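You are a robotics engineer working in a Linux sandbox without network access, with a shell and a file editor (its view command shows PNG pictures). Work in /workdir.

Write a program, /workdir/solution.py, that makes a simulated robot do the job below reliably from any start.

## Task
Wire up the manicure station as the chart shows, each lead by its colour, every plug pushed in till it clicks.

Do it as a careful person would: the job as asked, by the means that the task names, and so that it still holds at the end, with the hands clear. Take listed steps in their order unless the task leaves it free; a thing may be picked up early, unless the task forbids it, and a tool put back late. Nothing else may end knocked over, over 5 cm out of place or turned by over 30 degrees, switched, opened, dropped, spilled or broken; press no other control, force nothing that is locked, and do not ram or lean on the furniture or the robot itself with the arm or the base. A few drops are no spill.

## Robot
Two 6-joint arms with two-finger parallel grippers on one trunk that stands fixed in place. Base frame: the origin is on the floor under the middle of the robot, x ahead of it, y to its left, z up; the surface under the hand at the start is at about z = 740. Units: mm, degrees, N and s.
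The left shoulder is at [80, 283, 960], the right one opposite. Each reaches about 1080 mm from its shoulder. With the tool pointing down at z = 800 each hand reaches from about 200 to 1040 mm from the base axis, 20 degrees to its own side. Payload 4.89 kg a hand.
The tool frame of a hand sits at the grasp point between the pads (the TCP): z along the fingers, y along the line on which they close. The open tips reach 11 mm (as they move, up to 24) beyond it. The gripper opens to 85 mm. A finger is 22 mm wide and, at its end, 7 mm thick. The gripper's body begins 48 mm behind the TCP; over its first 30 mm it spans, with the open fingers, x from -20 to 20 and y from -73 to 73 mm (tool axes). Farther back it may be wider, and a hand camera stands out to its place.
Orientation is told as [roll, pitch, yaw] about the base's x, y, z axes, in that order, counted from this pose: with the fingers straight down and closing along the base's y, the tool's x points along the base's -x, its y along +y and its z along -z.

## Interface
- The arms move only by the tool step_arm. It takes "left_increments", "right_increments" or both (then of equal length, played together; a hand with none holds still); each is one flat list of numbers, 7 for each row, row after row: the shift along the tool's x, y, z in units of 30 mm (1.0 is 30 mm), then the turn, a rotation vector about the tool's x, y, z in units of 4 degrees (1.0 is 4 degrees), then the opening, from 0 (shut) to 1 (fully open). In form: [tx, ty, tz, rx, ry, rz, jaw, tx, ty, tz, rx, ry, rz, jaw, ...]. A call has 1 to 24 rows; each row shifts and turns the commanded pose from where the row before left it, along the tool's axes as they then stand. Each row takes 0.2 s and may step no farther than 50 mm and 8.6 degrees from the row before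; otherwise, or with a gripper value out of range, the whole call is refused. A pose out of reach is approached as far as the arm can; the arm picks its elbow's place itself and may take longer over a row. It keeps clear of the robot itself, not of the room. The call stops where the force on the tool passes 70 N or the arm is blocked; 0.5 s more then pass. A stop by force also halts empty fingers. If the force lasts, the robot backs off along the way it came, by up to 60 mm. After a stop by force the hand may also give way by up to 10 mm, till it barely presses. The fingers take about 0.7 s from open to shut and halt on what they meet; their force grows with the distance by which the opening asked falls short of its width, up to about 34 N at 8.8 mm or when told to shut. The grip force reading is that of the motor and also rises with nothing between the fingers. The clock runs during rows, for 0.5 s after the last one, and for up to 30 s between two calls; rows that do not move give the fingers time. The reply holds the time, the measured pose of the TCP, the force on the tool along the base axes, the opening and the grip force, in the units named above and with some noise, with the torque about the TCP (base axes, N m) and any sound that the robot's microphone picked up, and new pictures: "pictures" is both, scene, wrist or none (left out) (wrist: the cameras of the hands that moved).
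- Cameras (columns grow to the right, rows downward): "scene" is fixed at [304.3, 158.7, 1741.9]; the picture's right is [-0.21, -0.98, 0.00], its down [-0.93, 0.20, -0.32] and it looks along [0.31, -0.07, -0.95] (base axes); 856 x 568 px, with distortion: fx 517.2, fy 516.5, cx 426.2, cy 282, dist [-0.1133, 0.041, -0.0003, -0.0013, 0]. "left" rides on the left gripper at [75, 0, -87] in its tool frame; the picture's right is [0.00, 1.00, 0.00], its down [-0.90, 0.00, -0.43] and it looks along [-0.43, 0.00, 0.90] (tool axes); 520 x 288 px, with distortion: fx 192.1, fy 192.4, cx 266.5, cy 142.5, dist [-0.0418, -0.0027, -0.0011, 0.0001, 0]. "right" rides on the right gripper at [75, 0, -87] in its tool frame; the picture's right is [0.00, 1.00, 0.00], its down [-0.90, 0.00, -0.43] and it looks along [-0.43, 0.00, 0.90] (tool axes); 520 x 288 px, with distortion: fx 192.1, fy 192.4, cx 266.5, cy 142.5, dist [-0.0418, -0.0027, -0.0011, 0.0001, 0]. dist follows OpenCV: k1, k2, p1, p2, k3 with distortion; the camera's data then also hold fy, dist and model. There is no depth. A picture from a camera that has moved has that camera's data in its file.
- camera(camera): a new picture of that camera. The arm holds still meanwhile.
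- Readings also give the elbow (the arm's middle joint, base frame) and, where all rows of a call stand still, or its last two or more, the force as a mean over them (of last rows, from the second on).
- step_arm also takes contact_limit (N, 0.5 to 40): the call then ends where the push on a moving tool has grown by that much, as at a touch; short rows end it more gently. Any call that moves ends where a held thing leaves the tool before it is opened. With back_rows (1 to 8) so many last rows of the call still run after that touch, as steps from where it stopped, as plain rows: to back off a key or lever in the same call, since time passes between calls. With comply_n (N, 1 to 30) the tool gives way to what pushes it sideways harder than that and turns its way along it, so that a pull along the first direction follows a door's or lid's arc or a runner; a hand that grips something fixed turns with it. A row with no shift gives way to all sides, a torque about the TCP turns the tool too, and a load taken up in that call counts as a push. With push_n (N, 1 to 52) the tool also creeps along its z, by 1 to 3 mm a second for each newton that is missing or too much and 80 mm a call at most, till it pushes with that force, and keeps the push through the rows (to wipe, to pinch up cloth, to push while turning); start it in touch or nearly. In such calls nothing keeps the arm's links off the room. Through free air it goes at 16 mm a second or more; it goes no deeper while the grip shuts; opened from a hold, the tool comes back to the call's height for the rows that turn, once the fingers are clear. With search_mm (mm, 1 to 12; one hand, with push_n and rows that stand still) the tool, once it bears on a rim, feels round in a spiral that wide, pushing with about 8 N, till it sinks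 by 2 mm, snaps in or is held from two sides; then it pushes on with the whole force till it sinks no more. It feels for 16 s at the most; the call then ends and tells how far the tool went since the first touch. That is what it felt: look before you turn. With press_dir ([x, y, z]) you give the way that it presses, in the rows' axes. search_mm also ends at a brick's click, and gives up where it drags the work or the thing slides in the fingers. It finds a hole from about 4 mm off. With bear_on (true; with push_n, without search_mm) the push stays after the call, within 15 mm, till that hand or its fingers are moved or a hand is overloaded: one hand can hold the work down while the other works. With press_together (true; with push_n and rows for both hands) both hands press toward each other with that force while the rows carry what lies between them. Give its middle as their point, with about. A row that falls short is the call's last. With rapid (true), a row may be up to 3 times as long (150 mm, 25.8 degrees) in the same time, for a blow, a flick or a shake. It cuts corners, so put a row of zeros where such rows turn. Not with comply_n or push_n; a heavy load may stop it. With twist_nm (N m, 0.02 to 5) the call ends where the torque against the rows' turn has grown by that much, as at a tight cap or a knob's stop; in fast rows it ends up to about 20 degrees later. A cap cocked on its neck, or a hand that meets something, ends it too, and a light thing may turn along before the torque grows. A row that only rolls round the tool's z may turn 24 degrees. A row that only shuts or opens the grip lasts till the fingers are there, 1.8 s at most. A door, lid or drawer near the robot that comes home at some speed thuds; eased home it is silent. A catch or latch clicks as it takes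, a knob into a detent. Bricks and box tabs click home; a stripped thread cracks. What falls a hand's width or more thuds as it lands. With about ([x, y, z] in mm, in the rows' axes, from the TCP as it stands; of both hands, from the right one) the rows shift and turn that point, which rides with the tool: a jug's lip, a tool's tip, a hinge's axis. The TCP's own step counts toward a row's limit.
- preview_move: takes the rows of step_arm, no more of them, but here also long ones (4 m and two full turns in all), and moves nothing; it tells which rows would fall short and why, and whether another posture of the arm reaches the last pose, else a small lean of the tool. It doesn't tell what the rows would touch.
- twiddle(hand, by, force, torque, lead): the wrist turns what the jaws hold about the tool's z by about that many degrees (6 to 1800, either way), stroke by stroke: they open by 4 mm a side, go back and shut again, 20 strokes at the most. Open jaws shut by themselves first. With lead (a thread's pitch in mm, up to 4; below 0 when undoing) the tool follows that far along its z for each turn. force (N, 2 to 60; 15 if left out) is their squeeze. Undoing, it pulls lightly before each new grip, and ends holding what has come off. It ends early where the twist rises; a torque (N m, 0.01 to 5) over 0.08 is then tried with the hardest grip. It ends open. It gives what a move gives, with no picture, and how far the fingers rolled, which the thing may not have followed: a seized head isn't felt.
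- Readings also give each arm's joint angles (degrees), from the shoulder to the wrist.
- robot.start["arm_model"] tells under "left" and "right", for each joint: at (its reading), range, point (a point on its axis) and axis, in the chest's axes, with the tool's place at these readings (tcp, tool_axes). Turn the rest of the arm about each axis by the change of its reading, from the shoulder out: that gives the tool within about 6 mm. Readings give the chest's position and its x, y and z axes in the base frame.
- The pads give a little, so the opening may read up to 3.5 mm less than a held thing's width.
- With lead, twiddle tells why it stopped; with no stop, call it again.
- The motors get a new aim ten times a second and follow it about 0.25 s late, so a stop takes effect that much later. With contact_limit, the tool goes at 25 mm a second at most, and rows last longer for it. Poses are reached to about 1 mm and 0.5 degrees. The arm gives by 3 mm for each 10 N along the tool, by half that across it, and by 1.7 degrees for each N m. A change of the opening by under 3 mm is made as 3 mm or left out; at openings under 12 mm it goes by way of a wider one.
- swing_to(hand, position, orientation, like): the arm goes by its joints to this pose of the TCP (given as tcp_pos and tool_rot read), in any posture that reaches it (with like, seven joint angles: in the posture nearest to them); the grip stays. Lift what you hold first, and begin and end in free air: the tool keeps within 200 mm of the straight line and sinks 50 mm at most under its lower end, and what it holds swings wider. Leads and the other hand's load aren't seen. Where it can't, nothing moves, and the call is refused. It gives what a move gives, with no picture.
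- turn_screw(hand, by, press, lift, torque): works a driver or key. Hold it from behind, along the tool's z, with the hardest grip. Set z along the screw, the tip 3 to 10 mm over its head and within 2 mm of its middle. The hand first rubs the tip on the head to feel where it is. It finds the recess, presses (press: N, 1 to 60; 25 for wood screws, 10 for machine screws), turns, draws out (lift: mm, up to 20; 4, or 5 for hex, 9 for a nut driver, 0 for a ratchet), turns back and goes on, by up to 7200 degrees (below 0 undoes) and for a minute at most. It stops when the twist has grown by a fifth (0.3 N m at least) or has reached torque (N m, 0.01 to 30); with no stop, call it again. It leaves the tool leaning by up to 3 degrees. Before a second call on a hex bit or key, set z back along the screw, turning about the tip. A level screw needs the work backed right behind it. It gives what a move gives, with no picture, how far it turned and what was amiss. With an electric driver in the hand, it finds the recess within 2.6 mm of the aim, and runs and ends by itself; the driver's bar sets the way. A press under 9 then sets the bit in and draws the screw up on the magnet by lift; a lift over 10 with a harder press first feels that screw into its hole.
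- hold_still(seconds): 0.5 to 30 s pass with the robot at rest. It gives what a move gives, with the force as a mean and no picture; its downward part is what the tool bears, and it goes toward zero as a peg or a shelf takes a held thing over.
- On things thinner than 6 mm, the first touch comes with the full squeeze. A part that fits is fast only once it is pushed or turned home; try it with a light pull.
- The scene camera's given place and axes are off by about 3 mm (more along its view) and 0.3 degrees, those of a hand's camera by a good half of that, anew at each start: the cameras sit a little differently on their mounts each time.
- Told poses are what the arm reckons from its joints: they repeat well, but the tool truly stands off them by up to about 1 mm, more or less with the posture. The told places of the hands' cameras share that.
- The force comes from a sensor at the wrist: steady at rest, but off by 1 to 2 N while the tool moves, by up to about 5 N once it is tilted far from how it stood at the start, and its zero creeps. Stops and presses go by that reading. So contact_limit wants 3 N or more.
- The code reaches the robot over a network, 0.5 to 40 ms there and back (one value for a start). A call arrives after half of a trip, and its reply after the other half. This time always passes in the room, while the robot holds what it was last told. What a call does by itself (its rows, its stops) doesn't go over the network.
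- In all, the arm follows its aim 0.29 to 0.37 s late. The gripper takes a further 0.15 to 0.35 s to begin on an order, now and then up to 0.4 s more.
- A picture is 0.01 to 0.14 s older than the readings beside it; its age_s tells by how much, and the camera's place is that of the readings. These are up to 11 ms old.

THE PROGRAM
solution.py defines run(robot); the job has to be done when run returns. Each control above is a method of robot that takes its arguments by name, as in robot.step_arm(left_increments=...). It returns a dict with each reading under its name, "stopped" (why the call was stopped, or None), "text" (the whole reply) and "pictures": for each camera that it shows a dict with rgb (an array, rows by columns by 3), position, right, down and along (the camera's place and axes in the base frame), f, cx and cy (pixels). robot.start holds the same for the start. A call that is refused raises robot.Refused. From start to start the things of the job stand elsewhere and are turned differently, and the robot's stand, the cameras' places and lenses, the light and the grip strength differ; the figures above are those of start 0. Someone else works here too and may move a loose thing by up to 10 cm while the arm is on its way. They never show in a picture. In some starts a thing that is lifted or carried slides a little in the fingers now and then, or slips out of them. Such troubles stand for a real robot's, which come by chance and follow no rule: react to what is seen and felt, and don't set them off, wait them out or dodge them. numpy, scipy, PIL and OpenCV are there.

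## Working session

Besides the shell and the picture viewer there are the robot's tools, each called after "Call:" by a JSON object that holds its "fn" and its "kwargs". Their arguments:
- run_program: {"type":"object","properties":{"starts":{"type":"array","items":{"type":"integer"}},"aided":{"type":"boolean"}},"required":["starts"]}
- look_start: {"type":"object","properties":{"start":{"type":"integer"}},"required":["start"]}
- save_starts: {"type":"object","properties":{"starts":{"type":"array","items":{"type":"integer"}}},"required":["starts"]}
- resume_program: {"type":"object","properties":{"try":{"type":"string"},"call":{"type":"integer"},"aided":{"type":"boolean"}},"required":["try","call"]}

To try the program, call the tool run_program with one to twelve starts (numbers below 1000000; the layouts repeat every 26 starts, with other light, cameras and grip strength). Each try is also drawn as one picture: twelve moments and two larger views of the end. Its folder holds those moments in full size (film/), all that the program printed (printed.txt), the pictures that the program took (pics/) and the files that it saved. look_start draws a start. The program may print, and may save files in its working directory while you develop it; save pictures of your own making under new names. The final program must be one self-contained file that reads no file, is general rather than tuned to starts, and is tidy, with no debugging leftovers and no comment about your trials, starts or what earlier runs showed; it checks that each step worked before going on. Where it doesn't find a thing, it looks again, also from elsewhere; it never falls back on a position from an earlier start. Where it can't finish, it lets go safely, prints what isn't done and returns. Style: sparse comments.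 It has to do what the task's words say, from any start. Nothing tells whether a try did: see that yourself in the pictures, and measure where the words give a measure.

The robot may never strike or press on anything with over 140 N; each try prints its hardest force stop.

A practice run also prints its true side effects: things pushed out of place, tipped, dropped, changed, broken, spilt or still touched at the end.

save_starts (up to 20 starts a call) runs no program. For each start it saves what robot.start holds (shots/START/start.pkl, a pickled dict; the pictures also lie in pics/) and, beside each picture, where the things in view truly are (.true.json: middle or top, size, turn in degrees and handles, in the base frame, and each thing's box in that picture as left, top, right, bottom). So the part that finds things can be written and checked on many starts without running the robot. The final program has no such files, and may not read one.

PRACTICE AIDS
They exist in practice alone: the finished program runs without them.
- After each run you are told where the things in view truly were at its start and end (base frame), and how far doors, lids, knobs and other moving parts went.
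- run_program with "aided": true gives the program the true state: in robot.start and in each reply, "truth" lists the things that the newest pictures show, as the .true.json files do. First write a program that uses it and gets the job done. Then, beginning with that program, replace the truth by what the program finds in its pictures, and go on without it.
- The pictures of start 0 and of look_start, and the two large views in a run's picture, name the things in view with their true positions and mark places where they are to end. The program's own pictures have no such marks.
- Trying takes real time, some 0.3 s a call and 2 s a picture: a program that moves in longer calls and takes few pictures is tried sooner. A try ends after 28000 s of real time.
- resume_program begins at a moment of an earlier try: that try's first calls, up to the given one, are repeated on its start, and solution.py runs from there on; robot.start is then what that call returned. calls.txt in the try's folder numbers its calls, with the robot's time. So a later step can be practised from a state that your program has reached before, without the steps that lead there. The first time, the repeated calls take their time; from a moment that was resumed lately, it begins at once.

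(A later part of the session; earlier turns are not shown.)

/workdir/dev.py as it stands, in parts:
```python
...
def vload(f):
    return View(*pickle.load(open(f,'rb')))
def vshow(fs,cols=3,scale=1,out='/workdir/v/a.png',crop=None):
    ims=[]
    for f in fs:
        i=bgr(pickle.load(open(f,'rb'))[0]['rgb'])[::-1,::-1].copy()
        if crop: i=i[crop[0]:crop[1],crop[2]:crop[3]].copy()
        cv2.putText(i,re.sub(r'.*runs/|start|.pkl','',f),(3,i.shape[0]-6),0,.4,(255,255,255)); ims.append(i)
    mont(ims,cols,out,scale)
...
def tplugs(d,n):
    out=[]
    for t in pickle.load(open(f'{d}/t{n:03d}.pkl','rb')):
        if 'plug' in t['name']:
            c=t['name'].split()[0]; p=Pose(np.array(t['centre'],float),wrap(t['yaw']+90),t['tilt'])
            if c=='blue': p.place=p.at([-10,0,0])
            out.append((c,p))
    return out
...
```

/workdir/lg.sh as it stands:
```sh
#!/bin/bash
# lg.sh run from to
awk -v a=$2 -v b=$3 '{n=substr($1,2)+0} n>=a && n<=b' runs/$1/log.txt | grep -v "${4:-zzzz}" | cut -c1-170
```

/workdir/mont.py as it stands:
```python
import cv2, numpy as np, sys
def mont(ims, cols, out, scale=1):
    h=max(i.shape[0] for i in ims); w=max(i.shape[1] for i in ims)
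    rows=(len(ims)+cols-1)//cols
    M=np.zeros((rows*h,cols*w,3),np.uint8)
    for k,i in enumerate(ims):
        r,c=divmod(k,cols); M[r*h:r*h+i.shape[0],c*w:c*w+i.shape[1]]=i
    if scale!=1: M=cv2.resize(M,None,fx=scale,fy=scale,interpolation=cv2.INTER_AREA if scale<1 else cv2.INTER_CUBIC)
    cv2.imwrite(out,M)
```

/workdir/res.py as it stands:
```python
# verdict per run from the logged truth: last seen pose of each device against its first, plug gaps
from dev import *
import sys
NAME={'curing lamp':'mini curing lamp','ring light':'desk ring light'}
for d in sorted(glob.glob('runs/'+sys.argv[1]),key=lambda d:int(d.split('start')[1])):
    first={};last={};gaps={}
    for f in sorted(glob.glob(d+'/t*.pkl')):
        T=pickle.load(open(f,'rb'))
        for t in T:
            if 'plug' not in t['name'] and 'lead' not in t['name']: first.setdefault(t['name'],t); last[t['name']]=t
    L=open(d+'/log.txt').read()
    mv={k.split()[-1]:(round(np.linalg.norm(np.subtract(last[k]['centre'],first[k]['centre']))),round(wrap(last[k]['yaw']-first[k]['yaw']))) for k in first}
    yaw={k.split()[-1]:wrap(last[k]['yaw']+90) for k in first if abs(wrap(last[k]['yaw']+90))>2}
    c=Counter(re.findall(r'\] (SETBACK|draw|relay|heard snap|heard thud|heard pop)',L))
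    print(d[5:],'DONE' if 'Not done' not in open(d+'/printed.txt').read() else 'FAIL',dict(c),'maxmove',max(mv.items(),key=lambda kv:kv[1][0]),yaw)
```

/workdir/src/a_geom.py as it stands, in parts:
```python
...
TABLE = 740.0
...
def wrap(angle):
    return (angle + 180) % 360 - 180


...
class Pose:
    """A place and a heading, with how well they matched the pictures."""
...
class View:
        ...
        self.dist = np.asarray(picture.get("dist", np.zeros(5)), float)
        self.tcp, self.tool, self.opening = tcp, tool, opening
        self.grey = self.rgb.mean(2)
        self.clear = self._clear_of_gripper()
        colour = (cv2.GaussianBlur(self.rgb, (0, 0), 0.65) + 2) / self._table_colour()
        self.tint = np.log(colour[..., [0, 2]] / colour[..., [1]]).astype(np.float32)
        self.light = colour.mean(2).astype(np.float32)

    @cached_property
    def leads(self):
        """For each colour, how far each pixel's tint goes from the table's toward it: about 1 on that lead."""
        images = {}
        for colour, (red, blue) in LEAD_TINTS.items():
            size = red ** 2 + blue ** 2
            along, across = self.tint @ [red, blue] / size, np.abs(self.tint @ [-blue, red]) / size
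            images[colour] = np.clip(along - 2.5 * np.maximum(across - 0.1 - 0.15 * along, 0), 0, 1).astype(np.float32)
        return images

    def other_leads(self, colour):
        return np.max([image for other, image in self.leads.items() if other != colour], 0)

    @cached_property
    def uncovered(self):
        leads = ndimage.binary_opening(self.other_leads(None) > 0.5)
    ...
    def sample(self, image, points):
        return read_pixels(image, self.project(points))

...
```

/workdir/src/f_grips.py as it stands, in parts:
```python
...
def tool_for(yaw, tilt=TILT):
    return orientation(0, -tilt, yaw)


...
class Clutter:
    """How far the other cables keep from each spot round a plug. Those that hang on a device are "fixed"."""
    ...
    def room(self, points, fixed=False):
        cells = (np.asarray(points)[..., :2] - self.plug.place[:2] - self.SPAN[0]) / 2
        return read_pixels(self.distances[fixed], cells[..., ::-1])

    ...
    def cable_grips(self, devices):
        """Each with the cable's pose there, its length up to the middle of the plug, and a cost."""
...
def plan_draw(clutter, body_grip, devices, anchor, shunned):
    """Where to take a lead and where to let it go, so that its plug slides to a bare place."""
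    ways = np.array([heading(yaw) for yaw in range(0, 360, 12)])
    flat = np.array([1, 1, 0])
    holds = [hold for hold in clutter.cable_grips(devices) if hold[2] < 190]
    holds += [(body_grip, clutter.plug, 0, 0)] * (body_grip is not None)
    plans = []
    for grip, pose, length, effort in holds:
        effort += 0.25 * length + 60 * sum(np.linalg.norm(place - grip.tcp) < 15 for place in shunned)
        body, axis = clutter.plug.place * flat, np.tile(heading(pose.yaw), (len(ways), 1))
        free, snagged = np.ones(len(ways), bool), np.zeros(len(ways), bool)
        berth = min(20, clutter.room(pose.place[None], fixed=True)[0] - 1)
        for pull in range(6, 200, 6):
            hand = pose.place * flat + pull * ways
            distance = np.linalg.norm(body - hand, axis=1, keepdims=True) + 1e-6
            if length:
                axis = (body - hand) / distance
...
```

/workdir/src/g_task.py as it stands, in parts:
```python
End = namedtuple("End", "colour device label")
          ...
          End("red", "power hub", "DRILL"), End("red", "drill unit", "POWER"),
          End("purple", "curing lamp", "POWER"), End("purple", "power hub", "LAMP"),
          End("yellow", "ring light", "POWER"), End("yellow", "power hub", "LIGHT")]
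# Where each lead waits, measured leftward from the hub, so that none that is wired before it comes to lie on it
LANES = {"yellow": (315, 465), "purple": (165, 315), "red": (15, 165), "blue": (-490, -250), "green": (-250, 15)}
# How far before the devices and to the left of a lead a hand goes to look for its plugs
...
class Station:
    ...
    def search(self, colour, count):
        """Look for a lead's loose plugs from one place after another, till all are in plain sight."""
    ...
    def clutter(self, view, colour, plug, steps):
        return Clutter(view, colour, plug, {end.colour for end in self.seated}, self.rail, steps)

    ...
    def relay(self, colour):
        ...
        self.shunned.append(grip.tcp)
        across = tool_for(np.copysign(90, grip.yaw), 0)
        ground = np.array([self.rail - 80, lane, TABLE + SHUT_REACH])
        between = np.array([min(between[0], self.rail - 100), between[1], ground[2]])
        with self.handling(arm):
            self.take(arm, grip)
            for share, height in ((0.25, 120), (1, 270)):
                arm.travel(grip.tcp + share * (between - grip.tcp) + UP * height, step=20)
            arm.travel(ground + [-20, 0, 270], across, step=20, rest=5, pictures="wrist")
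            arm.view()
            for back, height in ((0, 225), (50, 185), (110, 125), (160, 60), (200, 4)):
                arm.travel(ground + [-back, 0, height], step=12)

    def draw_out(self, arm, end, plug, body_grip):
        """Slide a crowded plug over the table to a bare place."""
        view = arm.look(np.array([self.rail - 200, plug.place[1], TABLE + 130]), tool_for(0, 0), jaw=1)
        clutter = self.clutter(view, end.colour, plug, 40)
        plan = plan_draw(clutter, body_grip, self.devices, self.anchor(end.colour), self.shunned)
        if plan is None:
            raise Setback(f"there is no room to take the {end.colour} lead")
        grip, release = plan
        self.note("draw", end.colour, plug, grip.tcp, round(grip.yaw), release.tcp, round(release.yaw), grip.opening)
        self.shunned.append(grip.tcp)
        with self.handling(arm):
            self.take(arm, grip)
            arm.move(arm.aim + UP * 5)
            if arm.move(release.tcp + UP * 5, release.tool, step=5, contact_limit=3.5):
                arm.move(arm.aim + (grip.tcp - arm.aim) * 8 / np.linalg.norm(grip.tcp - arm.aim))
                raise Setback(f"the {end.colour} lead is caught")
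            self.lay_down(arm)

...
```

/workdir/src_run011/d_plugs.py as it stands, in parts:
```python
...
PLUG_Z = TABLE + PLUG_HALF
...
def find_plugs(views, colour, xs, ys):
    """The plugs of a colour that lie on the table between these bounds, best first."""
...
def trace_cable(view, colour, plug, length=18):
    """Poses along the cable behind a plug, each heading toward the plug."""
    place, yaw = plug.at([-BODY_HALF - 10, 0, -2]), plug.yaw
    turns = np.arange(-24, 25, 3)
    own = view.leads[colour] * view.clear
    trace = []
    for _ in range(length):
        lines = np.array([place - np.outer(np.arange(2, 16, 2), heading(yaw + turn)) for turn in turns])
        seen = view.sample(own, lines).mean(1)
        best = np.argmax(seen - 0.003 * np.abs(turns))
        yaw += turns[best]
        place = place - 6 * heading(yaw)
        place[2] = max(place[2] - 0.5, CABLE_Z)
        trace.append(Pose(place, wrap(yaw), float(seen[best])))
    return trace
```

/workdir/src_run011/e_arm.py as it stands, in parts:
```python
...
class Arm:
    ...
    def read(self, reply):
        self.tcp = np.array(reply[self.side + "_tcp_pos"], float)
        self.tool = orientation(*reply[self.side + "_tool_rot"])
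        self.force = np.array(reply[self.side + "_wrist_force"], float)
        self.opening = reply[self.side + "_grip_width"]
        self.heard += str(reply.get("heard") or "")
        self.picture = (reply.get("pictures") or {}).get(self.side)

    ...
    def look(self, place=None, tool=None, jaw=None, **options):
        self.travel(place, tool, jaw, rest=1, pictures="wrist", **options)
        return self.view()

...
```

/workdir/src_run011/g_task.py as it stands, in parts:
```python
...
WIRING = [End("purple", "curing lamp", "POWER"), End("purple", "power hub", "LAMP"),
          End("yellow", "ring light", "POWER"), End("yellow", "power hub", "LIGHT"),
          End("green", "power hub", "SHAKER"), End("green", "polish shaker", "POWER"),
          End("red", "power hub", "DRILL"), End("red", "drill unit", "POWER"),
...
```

```bash
cd /workdir; python res.py '015*'; ./lg.sh 015_start55 330 500 "push \|lane\|device" | head -70
```

```text
015_start54 DONE {'relay': 4, 'heard snap': 10} maxmove ('shaker', (24, 6)) {}
015_start55 FAIL {'relay': 4, 'heard snap': 9, 'SETBACK': 16} maxmove ('hub', (26, 2)) {}
015_start56 DONE {'relay': 4, 'heard snap': 10, 'draw': 1} maxmove ('lamp', (14, 2)) {}
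015_start63 DONE {'relay': 3, 'heard snap': 10, 'draw': 1} maxmove ('lamp', (32, -10)) {}
015_start64 DONE {'relay': 3, 'heard snap': 10, 'draw': 1} maxmove ('shaker', (23, 12)) {}
015_start66 DONE {'relay': 4, 'heard thud': 1, 'heard snap': 10, 'draw': 2} maxmove ('shaker', (37, 3)) {}
015_start68 DONE {'relay': 4, 'heard snap': 10} maxmove ('pedal', (24, 0)) {}
015_start70 DONE {'relay': 4, 'heard snap': 10, 'draw': 1} maxmove ('shaker', (18, 0)) {}
015_start71 DONE {'relay': 4, 'heard snap': 10, 'draw': 1} maxmove ('shaker', (25, -3)) {}
015_start73 DONE {'relay': 4, 'heard snap': 10, 'draw': 2} maxmove ('hub', (25, 3)) {}
015_start75 DONE {'relay': 5, 'heard snap': 10} maxmove ('pedal', (22, 7)) {}
015_start76 DONE {'relay': 4, 'heard snap': 10, 'draw': 1} maxmove ('shaker', (23, -6)) {}
[332 t522] loose purple [<793.9,366.4 51.4 s0.77>]
[332 t522] job <793.9,366.4 51.4 s0.77> purple curing lamp POWER
[334 t525] inspect curing lamp <901.1,392.7 -0.1 s0.92>
[335 t528] close purple <794.5,366.0 53.4 s0.92>
[340 t534] down 30 [-0.   0.1  0.3] [ 1.1  0.9 -0.2]
[341 t535] shut 13.3
[347 t544] seat purple [ 2.  -2.7 -1. ] 0.96 12.7
[352 t551] heard snap
[359 t562] loose yellow [<788.6,522.9 3.4 s0.76>, <805.1,445.1 -0.7 s0.75>]
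[359 t562] job <805.1,445.1 -0.7 s0.75> yellow power hub LIGHT
[361 t566] inspect power hub <901.6,88.0 0.0 s0.87>
[362 t568] close yellow <805.8,444.7 1.2 s0.92>
[366 t574] down 30 [-0.1  0.2 -0.4] [ 0.8 -0.7 -0.3]
[367 t576] shut 12.7
[372 t586] seat yellow [ 4.2 -3.3 -0.8] 0.97 12.7
[377 t592] heard snap
[384 t600] loose yellow [<791.2,340.1 50.2 s0.67>]
[384 t600] job <791.2,340.1 50.2 s0.67> yellow ring light POWER
[386 t604] inspect ring light <899.8,245.7 0.4 s0.84>
[387 t606] close yellow <791.8,338.8 52.2 s0.79>
[388 t609] SETBACK there is no room to take the yellow lead
[390 t611] loose yellow [<791.1,340.0 49.6 s0.68>]
[390 t611] job <791.1,340.0 49.6 s0.68> yellow ring light POWER
[392 t614] inspect ring light <900.4,246.0 0.3 s0.89>
[393 t617] close yellow <791.9,339.0 51.2 s0.78>
[394 t620] SETBACK there is no room to take the yellow lead
[396 t622] loose yellow [<791.3,340.1 49.8 s0.68>]
[396 t622] job <791.3,340.1 49.8 s0.68> yellow ring light POWER
[398 t626] inspect ring light <900.2,245.5 -0.3 s0.86>
[399 t629] close yellow <792.1,338.9 51.6 s0.79>
[400 t632] SETBACK there is no room to take the yellow lead
[402 t634] loose yellow [<791.1,340.2 49.8 s0.67>]
[402 t634] job <791.1,340.2 49.8 s0.67> yellow ring light POWER
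[404 t638] inspect ring light <900.7,245.7 -0.3 s0.85>
[405 t640] close yellow <791.8,338.8 51.2 s0.78>
[406 t643] SETBACK there is no room to take the yellow lead
[408 t645] loose yellow [<791.1,340.0 49.9 s0.68>]
[408 t645] job <791.1,340.0 49.9 s0.68> yellow ring light POWER
[410 t648] inspect ring light <900.2,245.9 -0.5 s0.90>
[411 t650] close yellow <791.8,339.1 51.7 s0.78>
[412 t653] SETBACK there is no room to take the yellow lead
[414 t656] loose yellow [<791.2,340.1 50.1 s0.68>]
[414 t656] job <791.2,340.1 50.1 s0.68> yellow ring light POWER
[416 t660] inspect ring light <900.1,245.9 -0.4 s0.90>
[417 t663] close yellow <791.9,338.9 52.2 s0.78>
[418 t666] SETBACK there is no room to take the yellow lead
[420 t668] loose yellow [<790.9,339.8 49.9 s0.68>]
[420 t668] job <790.9,339.8 49.9 s0.68> yellow ring light POWER
[422 t672] inspect ring light <899.8,245.9 -0.2 s0.88>
[423 t675] close yellow <791.9,339.2 51.7 s0.79>
[424 t678] SETBACK there is no room to take the yellow lead
[426 t680] loose yellow [<791.1,340.0 49.7 s0.67>]
[426 t680] job <791.1,340.0 49.7 s0.67> yellow ring light POWER
[428 t684] inspect ring light <900.2,245.7 0.0 s0.85>
[429 t686] close yellow <791.9,339.1 51.4 s0.79>
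[430 t689] SETBACK there is no room to take the yellow lead
[432 t691] loose yellow [<791.2,339.9 49.5 s0.67>]
[432 t691] job <791.2,339.9 49.5 s0.67> yellow ring light POWER
[434 t694] inspect ring light <899.9,245.8 0.0 s0.85>
[435 t697] close yellow <791.6,338.8 51.3 s0.79>
[436 t699] SETBACK there is no room to take the yellow lead
[438 t702] loose yellow [<791.2,340.3 49.9 s0.66>]
[438 t702] job <791.2,340.3 49.9 s0.66> yellow ring light POWER
[441 t707] inspect ring light <900.3,245.8 -0.3 s0.84>
[442 t710] close yellow <792.0,339.1 52.3 s0.79>
[443 t713] SETBACK there is no room to take the yellow lead
[445 t716] loose yellow [<791.3,340.1 49.8 s0.68>]
[445 t716] job <791.3,340.1 49.8 s0.68> yellow ring light POWER
[447 t718] inspect ring light <899.6,245.7 -0.1 s0.86>
[448 t721] close yellow <792.0,338.7 52.5 s0.79>
```

```bash
cd /workdir && python - <<'E'
from dev import *
vshow(['runs/015_start55/v359_left.pkl','runs/015_start55/v384_left.pkl','runs/015_start55/v387_left.pkl','runs/015_start55/v388_left.pkl'],2,1.5)
E
grep -h -B3 -A3 thud runs/015_start66/log.txt | cut -c1-150; grep -h "draw " runs/015*/log.txt | cut -c1-150
```

```text
[86 t140] relay purple 2 [616.1 141.8 764.6] 84
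[90 t147] down 15 [ 0.8 -0.1 -0.5] [-0.6  0.2  0.5]
[91 t148] shut 3.2
[93 t153] heard thud
[103 t174] lane yellow 346 440 365
[103 t174] lane purple 194 296 396
[103 t174] lane red -113 -32 311
[363 t574] draw yellow <648.5,287.7 54.5 s0.81> [543.6 161.1 764.6] 81 [553.6  65.6 764.6] 69 15
[395 t628] draw yellow <697.3,240.9 54.6 s0.74> [596.9 103.8 764.6] 88 [604.4  32.1 764.6] 68 15
[362 t549] draw yellow <703.4,345.2 53.7 s0.82> [598.4 212.8 764.6] 87 [608.4 117.4 764.6] 70 15
[213 t349] draw green <723.2,86.7 143.4 s0.87> [752.8  66.4 764.6] -34 [653.   45.1 764.6] -95 15
[403 t649] draw yellow <749.4,394.5 52.4 s0.82> [644.6 268.5 764.6] 82 [655.2 167.  764.6] 70 15
[373 t562] draw yellow <749.3,289.8 55.4 s0.75> [643.8 157.  764.6] 85 [653.2  67.5 764.6] 69 15
[358 t572] draw yellow <794.7,188.3 53.6 s0.82> [692.3  60.1 764.6] 84 [702.3 -35.4 764.6] 70 15
[376 t594] draw yellow <740.0,188.2 49.5 s0.96> [647.5  78.5 764.6] 65 [631.1  71.2 764.6] 47 15
[392 t620] draw yellow <723.5,175.1 55.4 s0.74> [642.   64.1 764.6] 58 [593.8 -84.2 764.6] 66 15
[388 t602] draw yellow <794.2,340.3 54.5 s0.75> [692.4 211.7 764.6] 81 [701.8 122.2 764.6] 69 15
```

View /workdir/v/a.png

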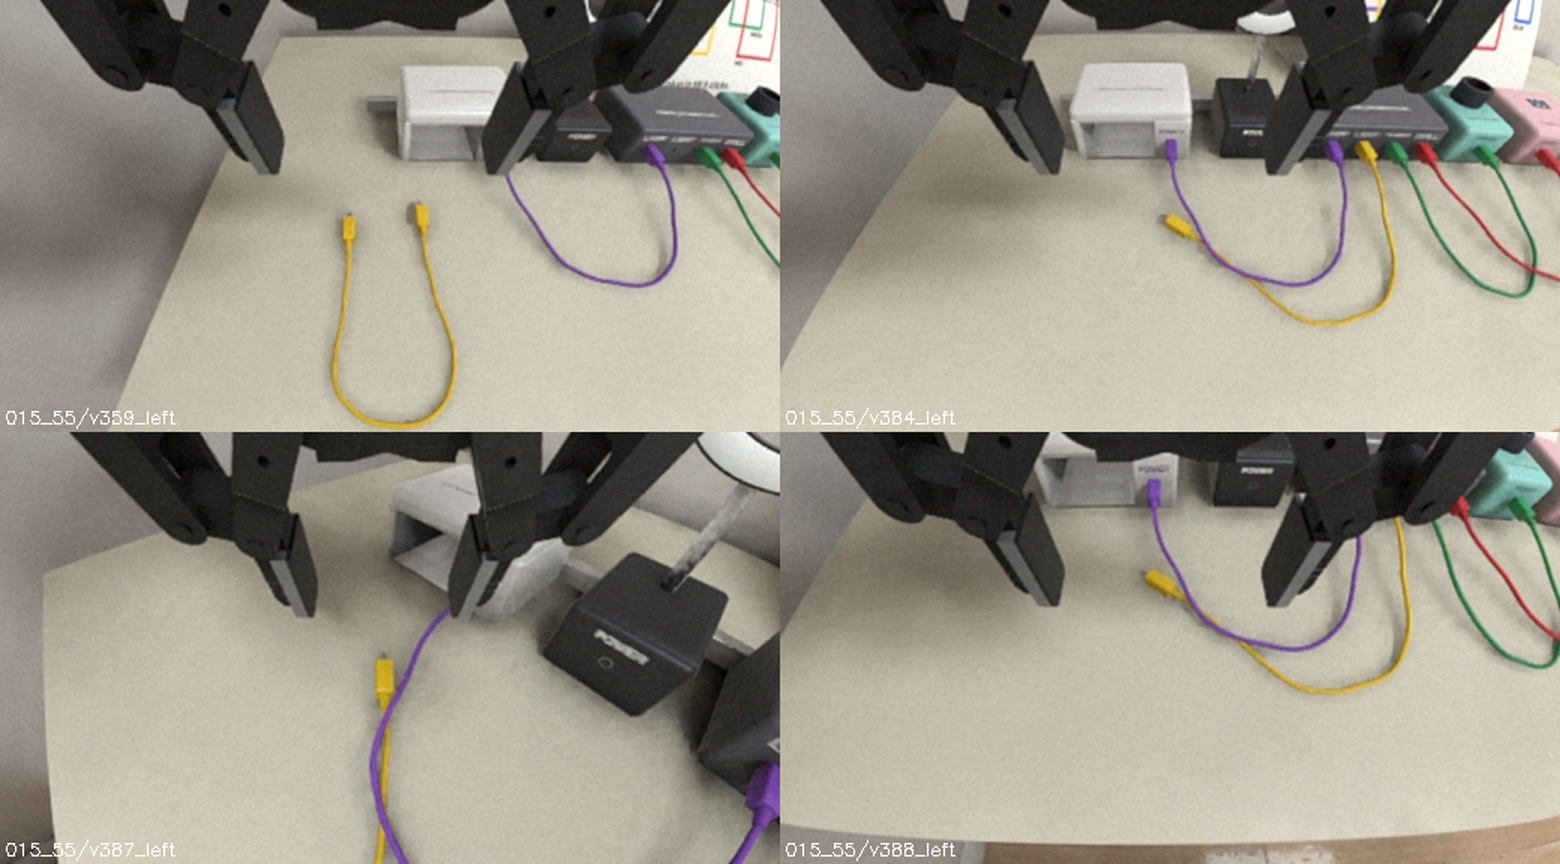

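```bash
cd /workdir && for d in runs/013_start* runs/015_start*; do echo -n "${d#runs/} "; grep " lane " $d/log.txt | head -5 | awk '{printf "%s %s..%s  ",$4,$5,$6}'; echo; done; cat dv.py; python - <<'E'
from dev import *
v=vload('runs/015_start55/v388_left.pkl')
p=Pose(np.array([791.8,338.8,PLUG_Z]),52.2)
c=Clutter(v,'yellow',p,{'blue','green','red','purple','yellow'},900,40)
for i,t in enumerate(c.trace): print(i,t, c.room(t.place[None],True))
E
```

```text
013_start0 yellow 160..280  purple -6..130  red -130..-35  blue -344..-230  green -134..-28  
013_start10 yellow 264..418  purple 50..188  red -64..51  blue -294..-198  green -176..-52  
013_start19 yellow 180..274  purple 74..166  red -84..30  blue -292..-188  green -128..-14  
013_start22 yellow 194..336  purple -18..128  red -78..58  blue -374..-256  green -288..-160  
013_start25 yellow 150..244  purple -33..70  red -212..-68  blue -360..-250  green -142..-42  
013_start5 yellow 188..280  purple 28..124  red -38..58  blue -394..-242  green -222..-82  
015_start54 yellow 230..354  purple 48..156  red -96..30  blue -450..-314  green -272..-161  
015_start55 yellow 202..302  purple 46..200  red -78..16  blue -352..-246  green -232..-110  
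015_start56 yellow 218..322  purple 50..155  red -19..114  blue -398..-304  green -260..-174  
015_start63 yellow 184..278  purple -36..62  red -22..124  blue -436..-286  green -242..-144  
015_start64 yellow 102..264  purple 40..134  red -74..82  blue -440..-302  green -224..-114  
015_start66 yellow 187..302  purple -44..54  red -135..5  blue -362..-190  green -242..-89  
015_start68 yellow 172..308  purple 98..214  red -22..96  blue -408..-292  green -300..-154  
015_start70 yellow 248..388  purple 72..190  red -96..4  blue -374..-212  green -240..-150  
015_start71 yellow 178..276  purple 74..202  red -84..29  blue -292..-188  green -126..-20  
015_start73 yellow 122..244  purple 80..194  red -108..21  blue -380..-274  green -253..-150  
015_start75 yellow 194..286  purple -48..50  red -92..12  blue -490..-338  green -274..-174  
015_start76 yellow 210..350  purple 37..132  red -96..10  blue -414..-274  green -256..-132  
from dev import *
import sys
# plan views of the draw pictures with the plan; args: pattern [from to]
ims=[]
for d in sorted(glob.glob('runs/'+sys.argv[1])):
    L=open(d+'/log.txt').read(); rail=float(re.search(r' rail (\S+)',L)[1]); lines=L.split('\n')
    for i,l in enumerate(lines):
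        m=re.match(r'\[(\d+) t\d+\] (draw (\w+) <(\S+),(\S+) (\S+) .*?\[(.*?)\] \S+ \[(.*?)\]|SETBACK there is no room)',l)
        if not m: continue
        n=int(m[1])
        if len(sys.argv)>2 and not int(sys.argv[2])<=n<=int(sys.argv[3]): continue
        v=vload(glob.glob(f'{d}/v{n:03d}_*')[0]); y0=v.tcp[1]; k=1.25
        pl=lattice(np.arange(rail+10,rail-330,-k),np.arange(y0+185,y0-185,-k),TABLE+3)[:,:,0]; im=bgr(v.sample(v.rgb,pl)*200/np.percentile(v.grey,80))
        px=lambda p:(int((y0+185-p[1])/k),int((rail+10-p[0])/k))
        if m[3]:
            g,r=(np.array(x.split(),float) for x in (m[7],m[8])); cv2.arrowedLine(im,px(g),px(r),(0,0,0),1,tipLength=.1); cv2.circle(im,px(g),4,(255,255,255))
        nxt=[x for x in lines[i+1:i+7] if 'SETBACK' in x]
        cv2.putText(im,f'{d[9:]} {n} '+(nxt[0].split('SETBACK')[1][-22:] if nxt and m[3] else ''),(2,im.shape[0]-5),0,.4,(0,0,0)); ims.append(im)
mont(ims[:20],5,'v/a.png',1)
0 <771.8,317.0 28.2 s0.16> [0.]
1 <766.5,314.2 28.2 s0.02> [0.]
2 <761.2,311.3 28.2 s0.00> [0.]
3 <755.9,308.5 28.2 s0.00> [0.]
4 <750.7,305.7 28.2 s0.00> [0.]
5 <745.4,302.8 28.2 s0.00> [0.]
6 <740.1,300.0 28.2 s0.00> [0.]
7 <734.8,297.2 28.2 s0.00> [2.6]
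8 <729.5,294.3 28.2 s0.00> [6.2]
9 <724.2,291.5 28.2 s0.00> [9.9]
10 <718.9,288.6 28.2 s0.00> [13.3]
11 <713.6,285.8 28.2 s0.00> [14.4]
12 <708.3,283.0 28.2 s0.00> [15.3]
13 <703.1,280.1 28.2 s0.00> [16.]
14 <697.8,277.3 28.2 s0.00> [17.3]
15 <692.5,274.5 28.2 s0.00> [19.1]
16 <687.2,271.6 28.2 s0.00> [20.8]
17 <681.9,268.8 28.2 s0.00> [22.7]
18 <676.6,266.0 28.2 s0.00> [25.6]
19 <671.3,263.1 28.2 s0.00> [27.5]
20 <666.0,260.3 28.2 s0.00> [30.1]
21 <660.8,257.5 28.2 s0.00> [32.9]
22 <655.5,254.6 28.2 s0.00> [36.]
23 <650.2,251.8 28.2 s0.00> [39.8]
24 <644.9,249.0 28.2 s0.00> [43.9]
25 <639.6,246.1 28.2 s0.00> [48.1]
26 <634.3,243.3 28.2 s0.00> [52.6]
27 <629.0,240.4 28.2 s0.00> [51.7]
28 <623.7,237.6 28.2 s0.00> [46.9]
29 <618.5,234.8 28.2 s0.00> [42.4]
30 <613.2,231.9 28.2 s0.00> [37.4]
31 <607.9,229.1 28.2 s0.00> [32.1]
32 <602.6,226.3 28.2 s0.00> [26.8]
33 <597.3,223.4 28.2 s0.01> [21.5]
34 <592.0,220.6 28.2 s0.04> [16.2]
35 <586.7,217.8 28.2 s0.08> [10.9]
36 <581.4,214.9 28.2 s0.06> [5.6]
37 <576.2,212.1 28.2 s0.02> [0.4]
38 <570.9,209.3 28.2 s0.00> [0.]
39 <565.6,206.4 28.2 s0.00> [0.]
```

```bash
cd /workdir && cp -r src src_run015 && python - <<'E'
p='src/d_plugs.py'; s=open(p).read()
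s=s.replace('''    """Poses along the cable behind a plug, each heading toward the plug."""''','''    """Poses along the cable behind a plug, each heading toward the plug. It may run under other cables."""''')
s=s.replace("""    own = view.leads[colour] * view.clear
    trace = []""","""    own = view.leads[colour] * view.clear
    likely = np.maximum(own, 0.4 * view.any_lead * view.clear)
    trace = []""")
s=s.replace("""        seen = view.sample(own, lines).mean(1)
        best = np.argmax(seen - 0.003 * np.abs(turns))
""","""        best = np.argmax(view.sample(likely, lines).mean(1) - 0.003 * np.abs(turns))
""")
s=s.replace("float(seen[best])))","float(view.sample(own, lines[best]).mean())))")
open(p,'w').write(s)
p='src/a_geom.py'; s=open(p).read()
s=s.replace("""    @cached_property
    def uncovered(self):
        leads = ndimage.binary_opening(self.other_leads(None) > 0.5)
""","""    @cached_property
    def any_lead(self):
        return self.other_leads(None)

    @cached_property
    def uncovered(self):
        leads = ndimage.binary_opening(self.any_lead > 0.5)
""")
open(p,'w').write(s)
p='src/f_grips.py'; s=open(p).read()
s=s.replace("""    holds = [hold for hold in clutter.cable_grips(devices) if hold[2] < 190]
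    holds += [(body_grip, clutter.plug, 0, 0)] * (body_grip is not None)
""","""    holds = list(clutter.cable_grips(devices)) + [(body_grip, clutter.plug, 0, 0)] * (body_grip is not None)
""")
s=s.replace("effort += 0.25 * length + 60","effort += 0.25 * length + 2 * max(length - 185, 0)\n        effort += 60")
open(p,'w').write(s)
p='src/g_task.py'; s=open(p).read()
s=s.replace('''          End("purple", "curing lamp", "POWER"), End("purple", "power hub", "LAMP"),
          End("yellow", "ring light", "POWER"), End("yellow", "power hub", "LIGHT")]''','''          End("yellow", "ring light", "POWER"), End("yellow", "power hub", "LIGHT"),
          End("purple", "curing lamp", "POWER"), End("purple", "power hub", "LAMP")]''')
s=s.replace('{"yellow": (315, 465), "purple": (165, 315),','{"purple": (315, 465), "yellow": (165, 315),')
s=s.replace("""        view = arm.look(np.array([self.rail - 200, plug.place[1], TABLE + 130]), tool_for(0, 0), jaw=1)
""","""        aside = (0, -90, 90)[self.setbacks[end.colour] % 3]
        view = arm.look(np.array([self.rail - 200, plug.place[1] + aside, TABLE + 130]), tool_for(0, 0), jaw=1)
""")
s=s.replace("""step=20, rest=5, pictures="wrist")
            arm.view()
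""","""step=20, rest=5)
""")
open(p,'w').write(s)
E
python - <<'E'
from dev import *
v=vload('runs/015_start55/v388_left.pkl')
p=Pose(np.array([791.8,338.8,PLUG_Z]),52.2)
c=Clutter(v,'yellow',p,{'blue','green','red','purple','yellow'},900,40)
print(c.trace[::3])
print(plan_draw(c,None,{},np.array([900,107,770]),[]))
E
cat t9.py | head -30; ./mk.sh
```

```text
[<773.4,315.1 52.2 s0.04>, <758.9,304.5 34.2 s0.00>, <746.3,291.8 52.2 s0.00>, <737.6,276.0 64.2 s0.00>, <723.7,264.6 37.2 s0.57>, <710.0,253.0 43.2 s0.52>, <698.2,239.4 52.2 s0.55>, <691.3,223.0 76.2 s0.53>, <690.1,205.0 91.2 s0.53>, <693.0,187.3 103.2 s0.56>, <698.0,170.0 106.2 s0.57>, <705.9,153.9 121.2 s0.58>, <718.0,140.6 136.2 s0.68>, <732.2,129.6 145.2 s0.67>]
(Grip(tcp=array([690. , 211. , 764.6]), yaw=np.float64(85.19999999999999), tilt=0, opening=15, widths=(0.5, 9.0)), Grip(tcp=array([699.4, 121.5, 764.6]), yaw=np.float64(69.24886269746185), tilt=0, opening=15, widths=(0.5, 9.0)))
from dev import *
import sys
# refit logged inspect views with the filled labels known
for d in sorted(glob.glob(sys.argv[1])):
    filled={k:set() for k in KINDS}; seen=set(); out=[]
    for l in open(d+'/log.txt'):
        m=re.match(r'\[(\d+) t\d+\] job <.*> (\w+) (.*) (\w+)$',l)
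        if m: job=m.groups()[1:]
        if 'heard snap' in l: filled[job[1]].add(job[2])
        m=re.match(r'\[(\d+) t\d+\] inspect (.*) <(\S+),(\S+) (\S+) s(\S+)>',l)
        if m and len(filled[m[2]])==len(KINDS[m[2]].sockets) and (m[2] not in seen):
            n=int(m[1]); seen.add(m[2]); name=m[2]
            T=[t for t in pickle.load(open(f'{d}/t{n:03d}.pkl','rb')) if name in t['name']]
            if not T: continue
            v=vload(glob.glob(f'{d}/v{n:03d}_*')[0]); yaw=wrap(T[0]['yaw']+90)
            g=Pose(Pose(np.array([*T[0]['centre'][:2],TABLE]),yaw).at([-54 if name!='ring light' else -54,0,0]),yaw)
            p=fit_front([v],KINDS[name],filled[name],g)
            print(d[5:],n,name,'old',m[6],'new',round(p.score,2),g.local(p.place)[:2],round(p.yaw-yaw,1))
```

```bash
cd /workdir && cat > t11.py <<'E'
from dev import *
import sys
# plug finder against truth on saved search/close views
bad=0;n=0;miss=0
for d in sorted(glob.glob('runs/'+sys.argv[1])):
    L=open(d+'/log.txt').read(); rail=float(re.search(r' rail (\S+)',L)[1])
    for m in list(re.finditer(r'\[(\d+) t\d+\] (loose) (\w+)',L))[::2]:
        k=int(m[1]); f=glob.glob(f'{d}/v{k:03d}_*')
        if not f or not os.path.exists(f'{d}/t{k:03d}.pkl'): continue
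        v=vload(f[0]); T=[p for c,p in tplugs(d,k) if c==m[3] and p.place[2]<755]
        P=find_plugs([v],m[3],(rail-360,rail-25),(v.tcp[1]-300,v.tcp[1]+300))
        for t in T:
            n+=1
            q=min(P,key=lambda p:np.linalg.norm(p.place-t.place),default=None)
            if q is None or np.linalg.norm((q.place-t.place)[:2])>6 or abs(wrap(q.yaw-t.yaw))>15: bad+=1; print(d[5:],k,m[3],t,q)
print(bad,n)
E
time python t11.py '015*'
```

```text
015_start63 377 yellow <699.0,243.0 55.0 s90.00> None
015_start63 381 yellow <699.0,243.0 55.0 s90.00> None
015_start63 386 yellow <699.0,243.0 55.0 s90.00> <696.9,238.3 -132.7 s0.62>
015_start66 207 green <724.0,86.0 139.0 s82.00> <725.2,87.3 -55.5 s0.72>
4 169
real	0m19.092s
user	0m18.883s
sys	0m0.379s
```

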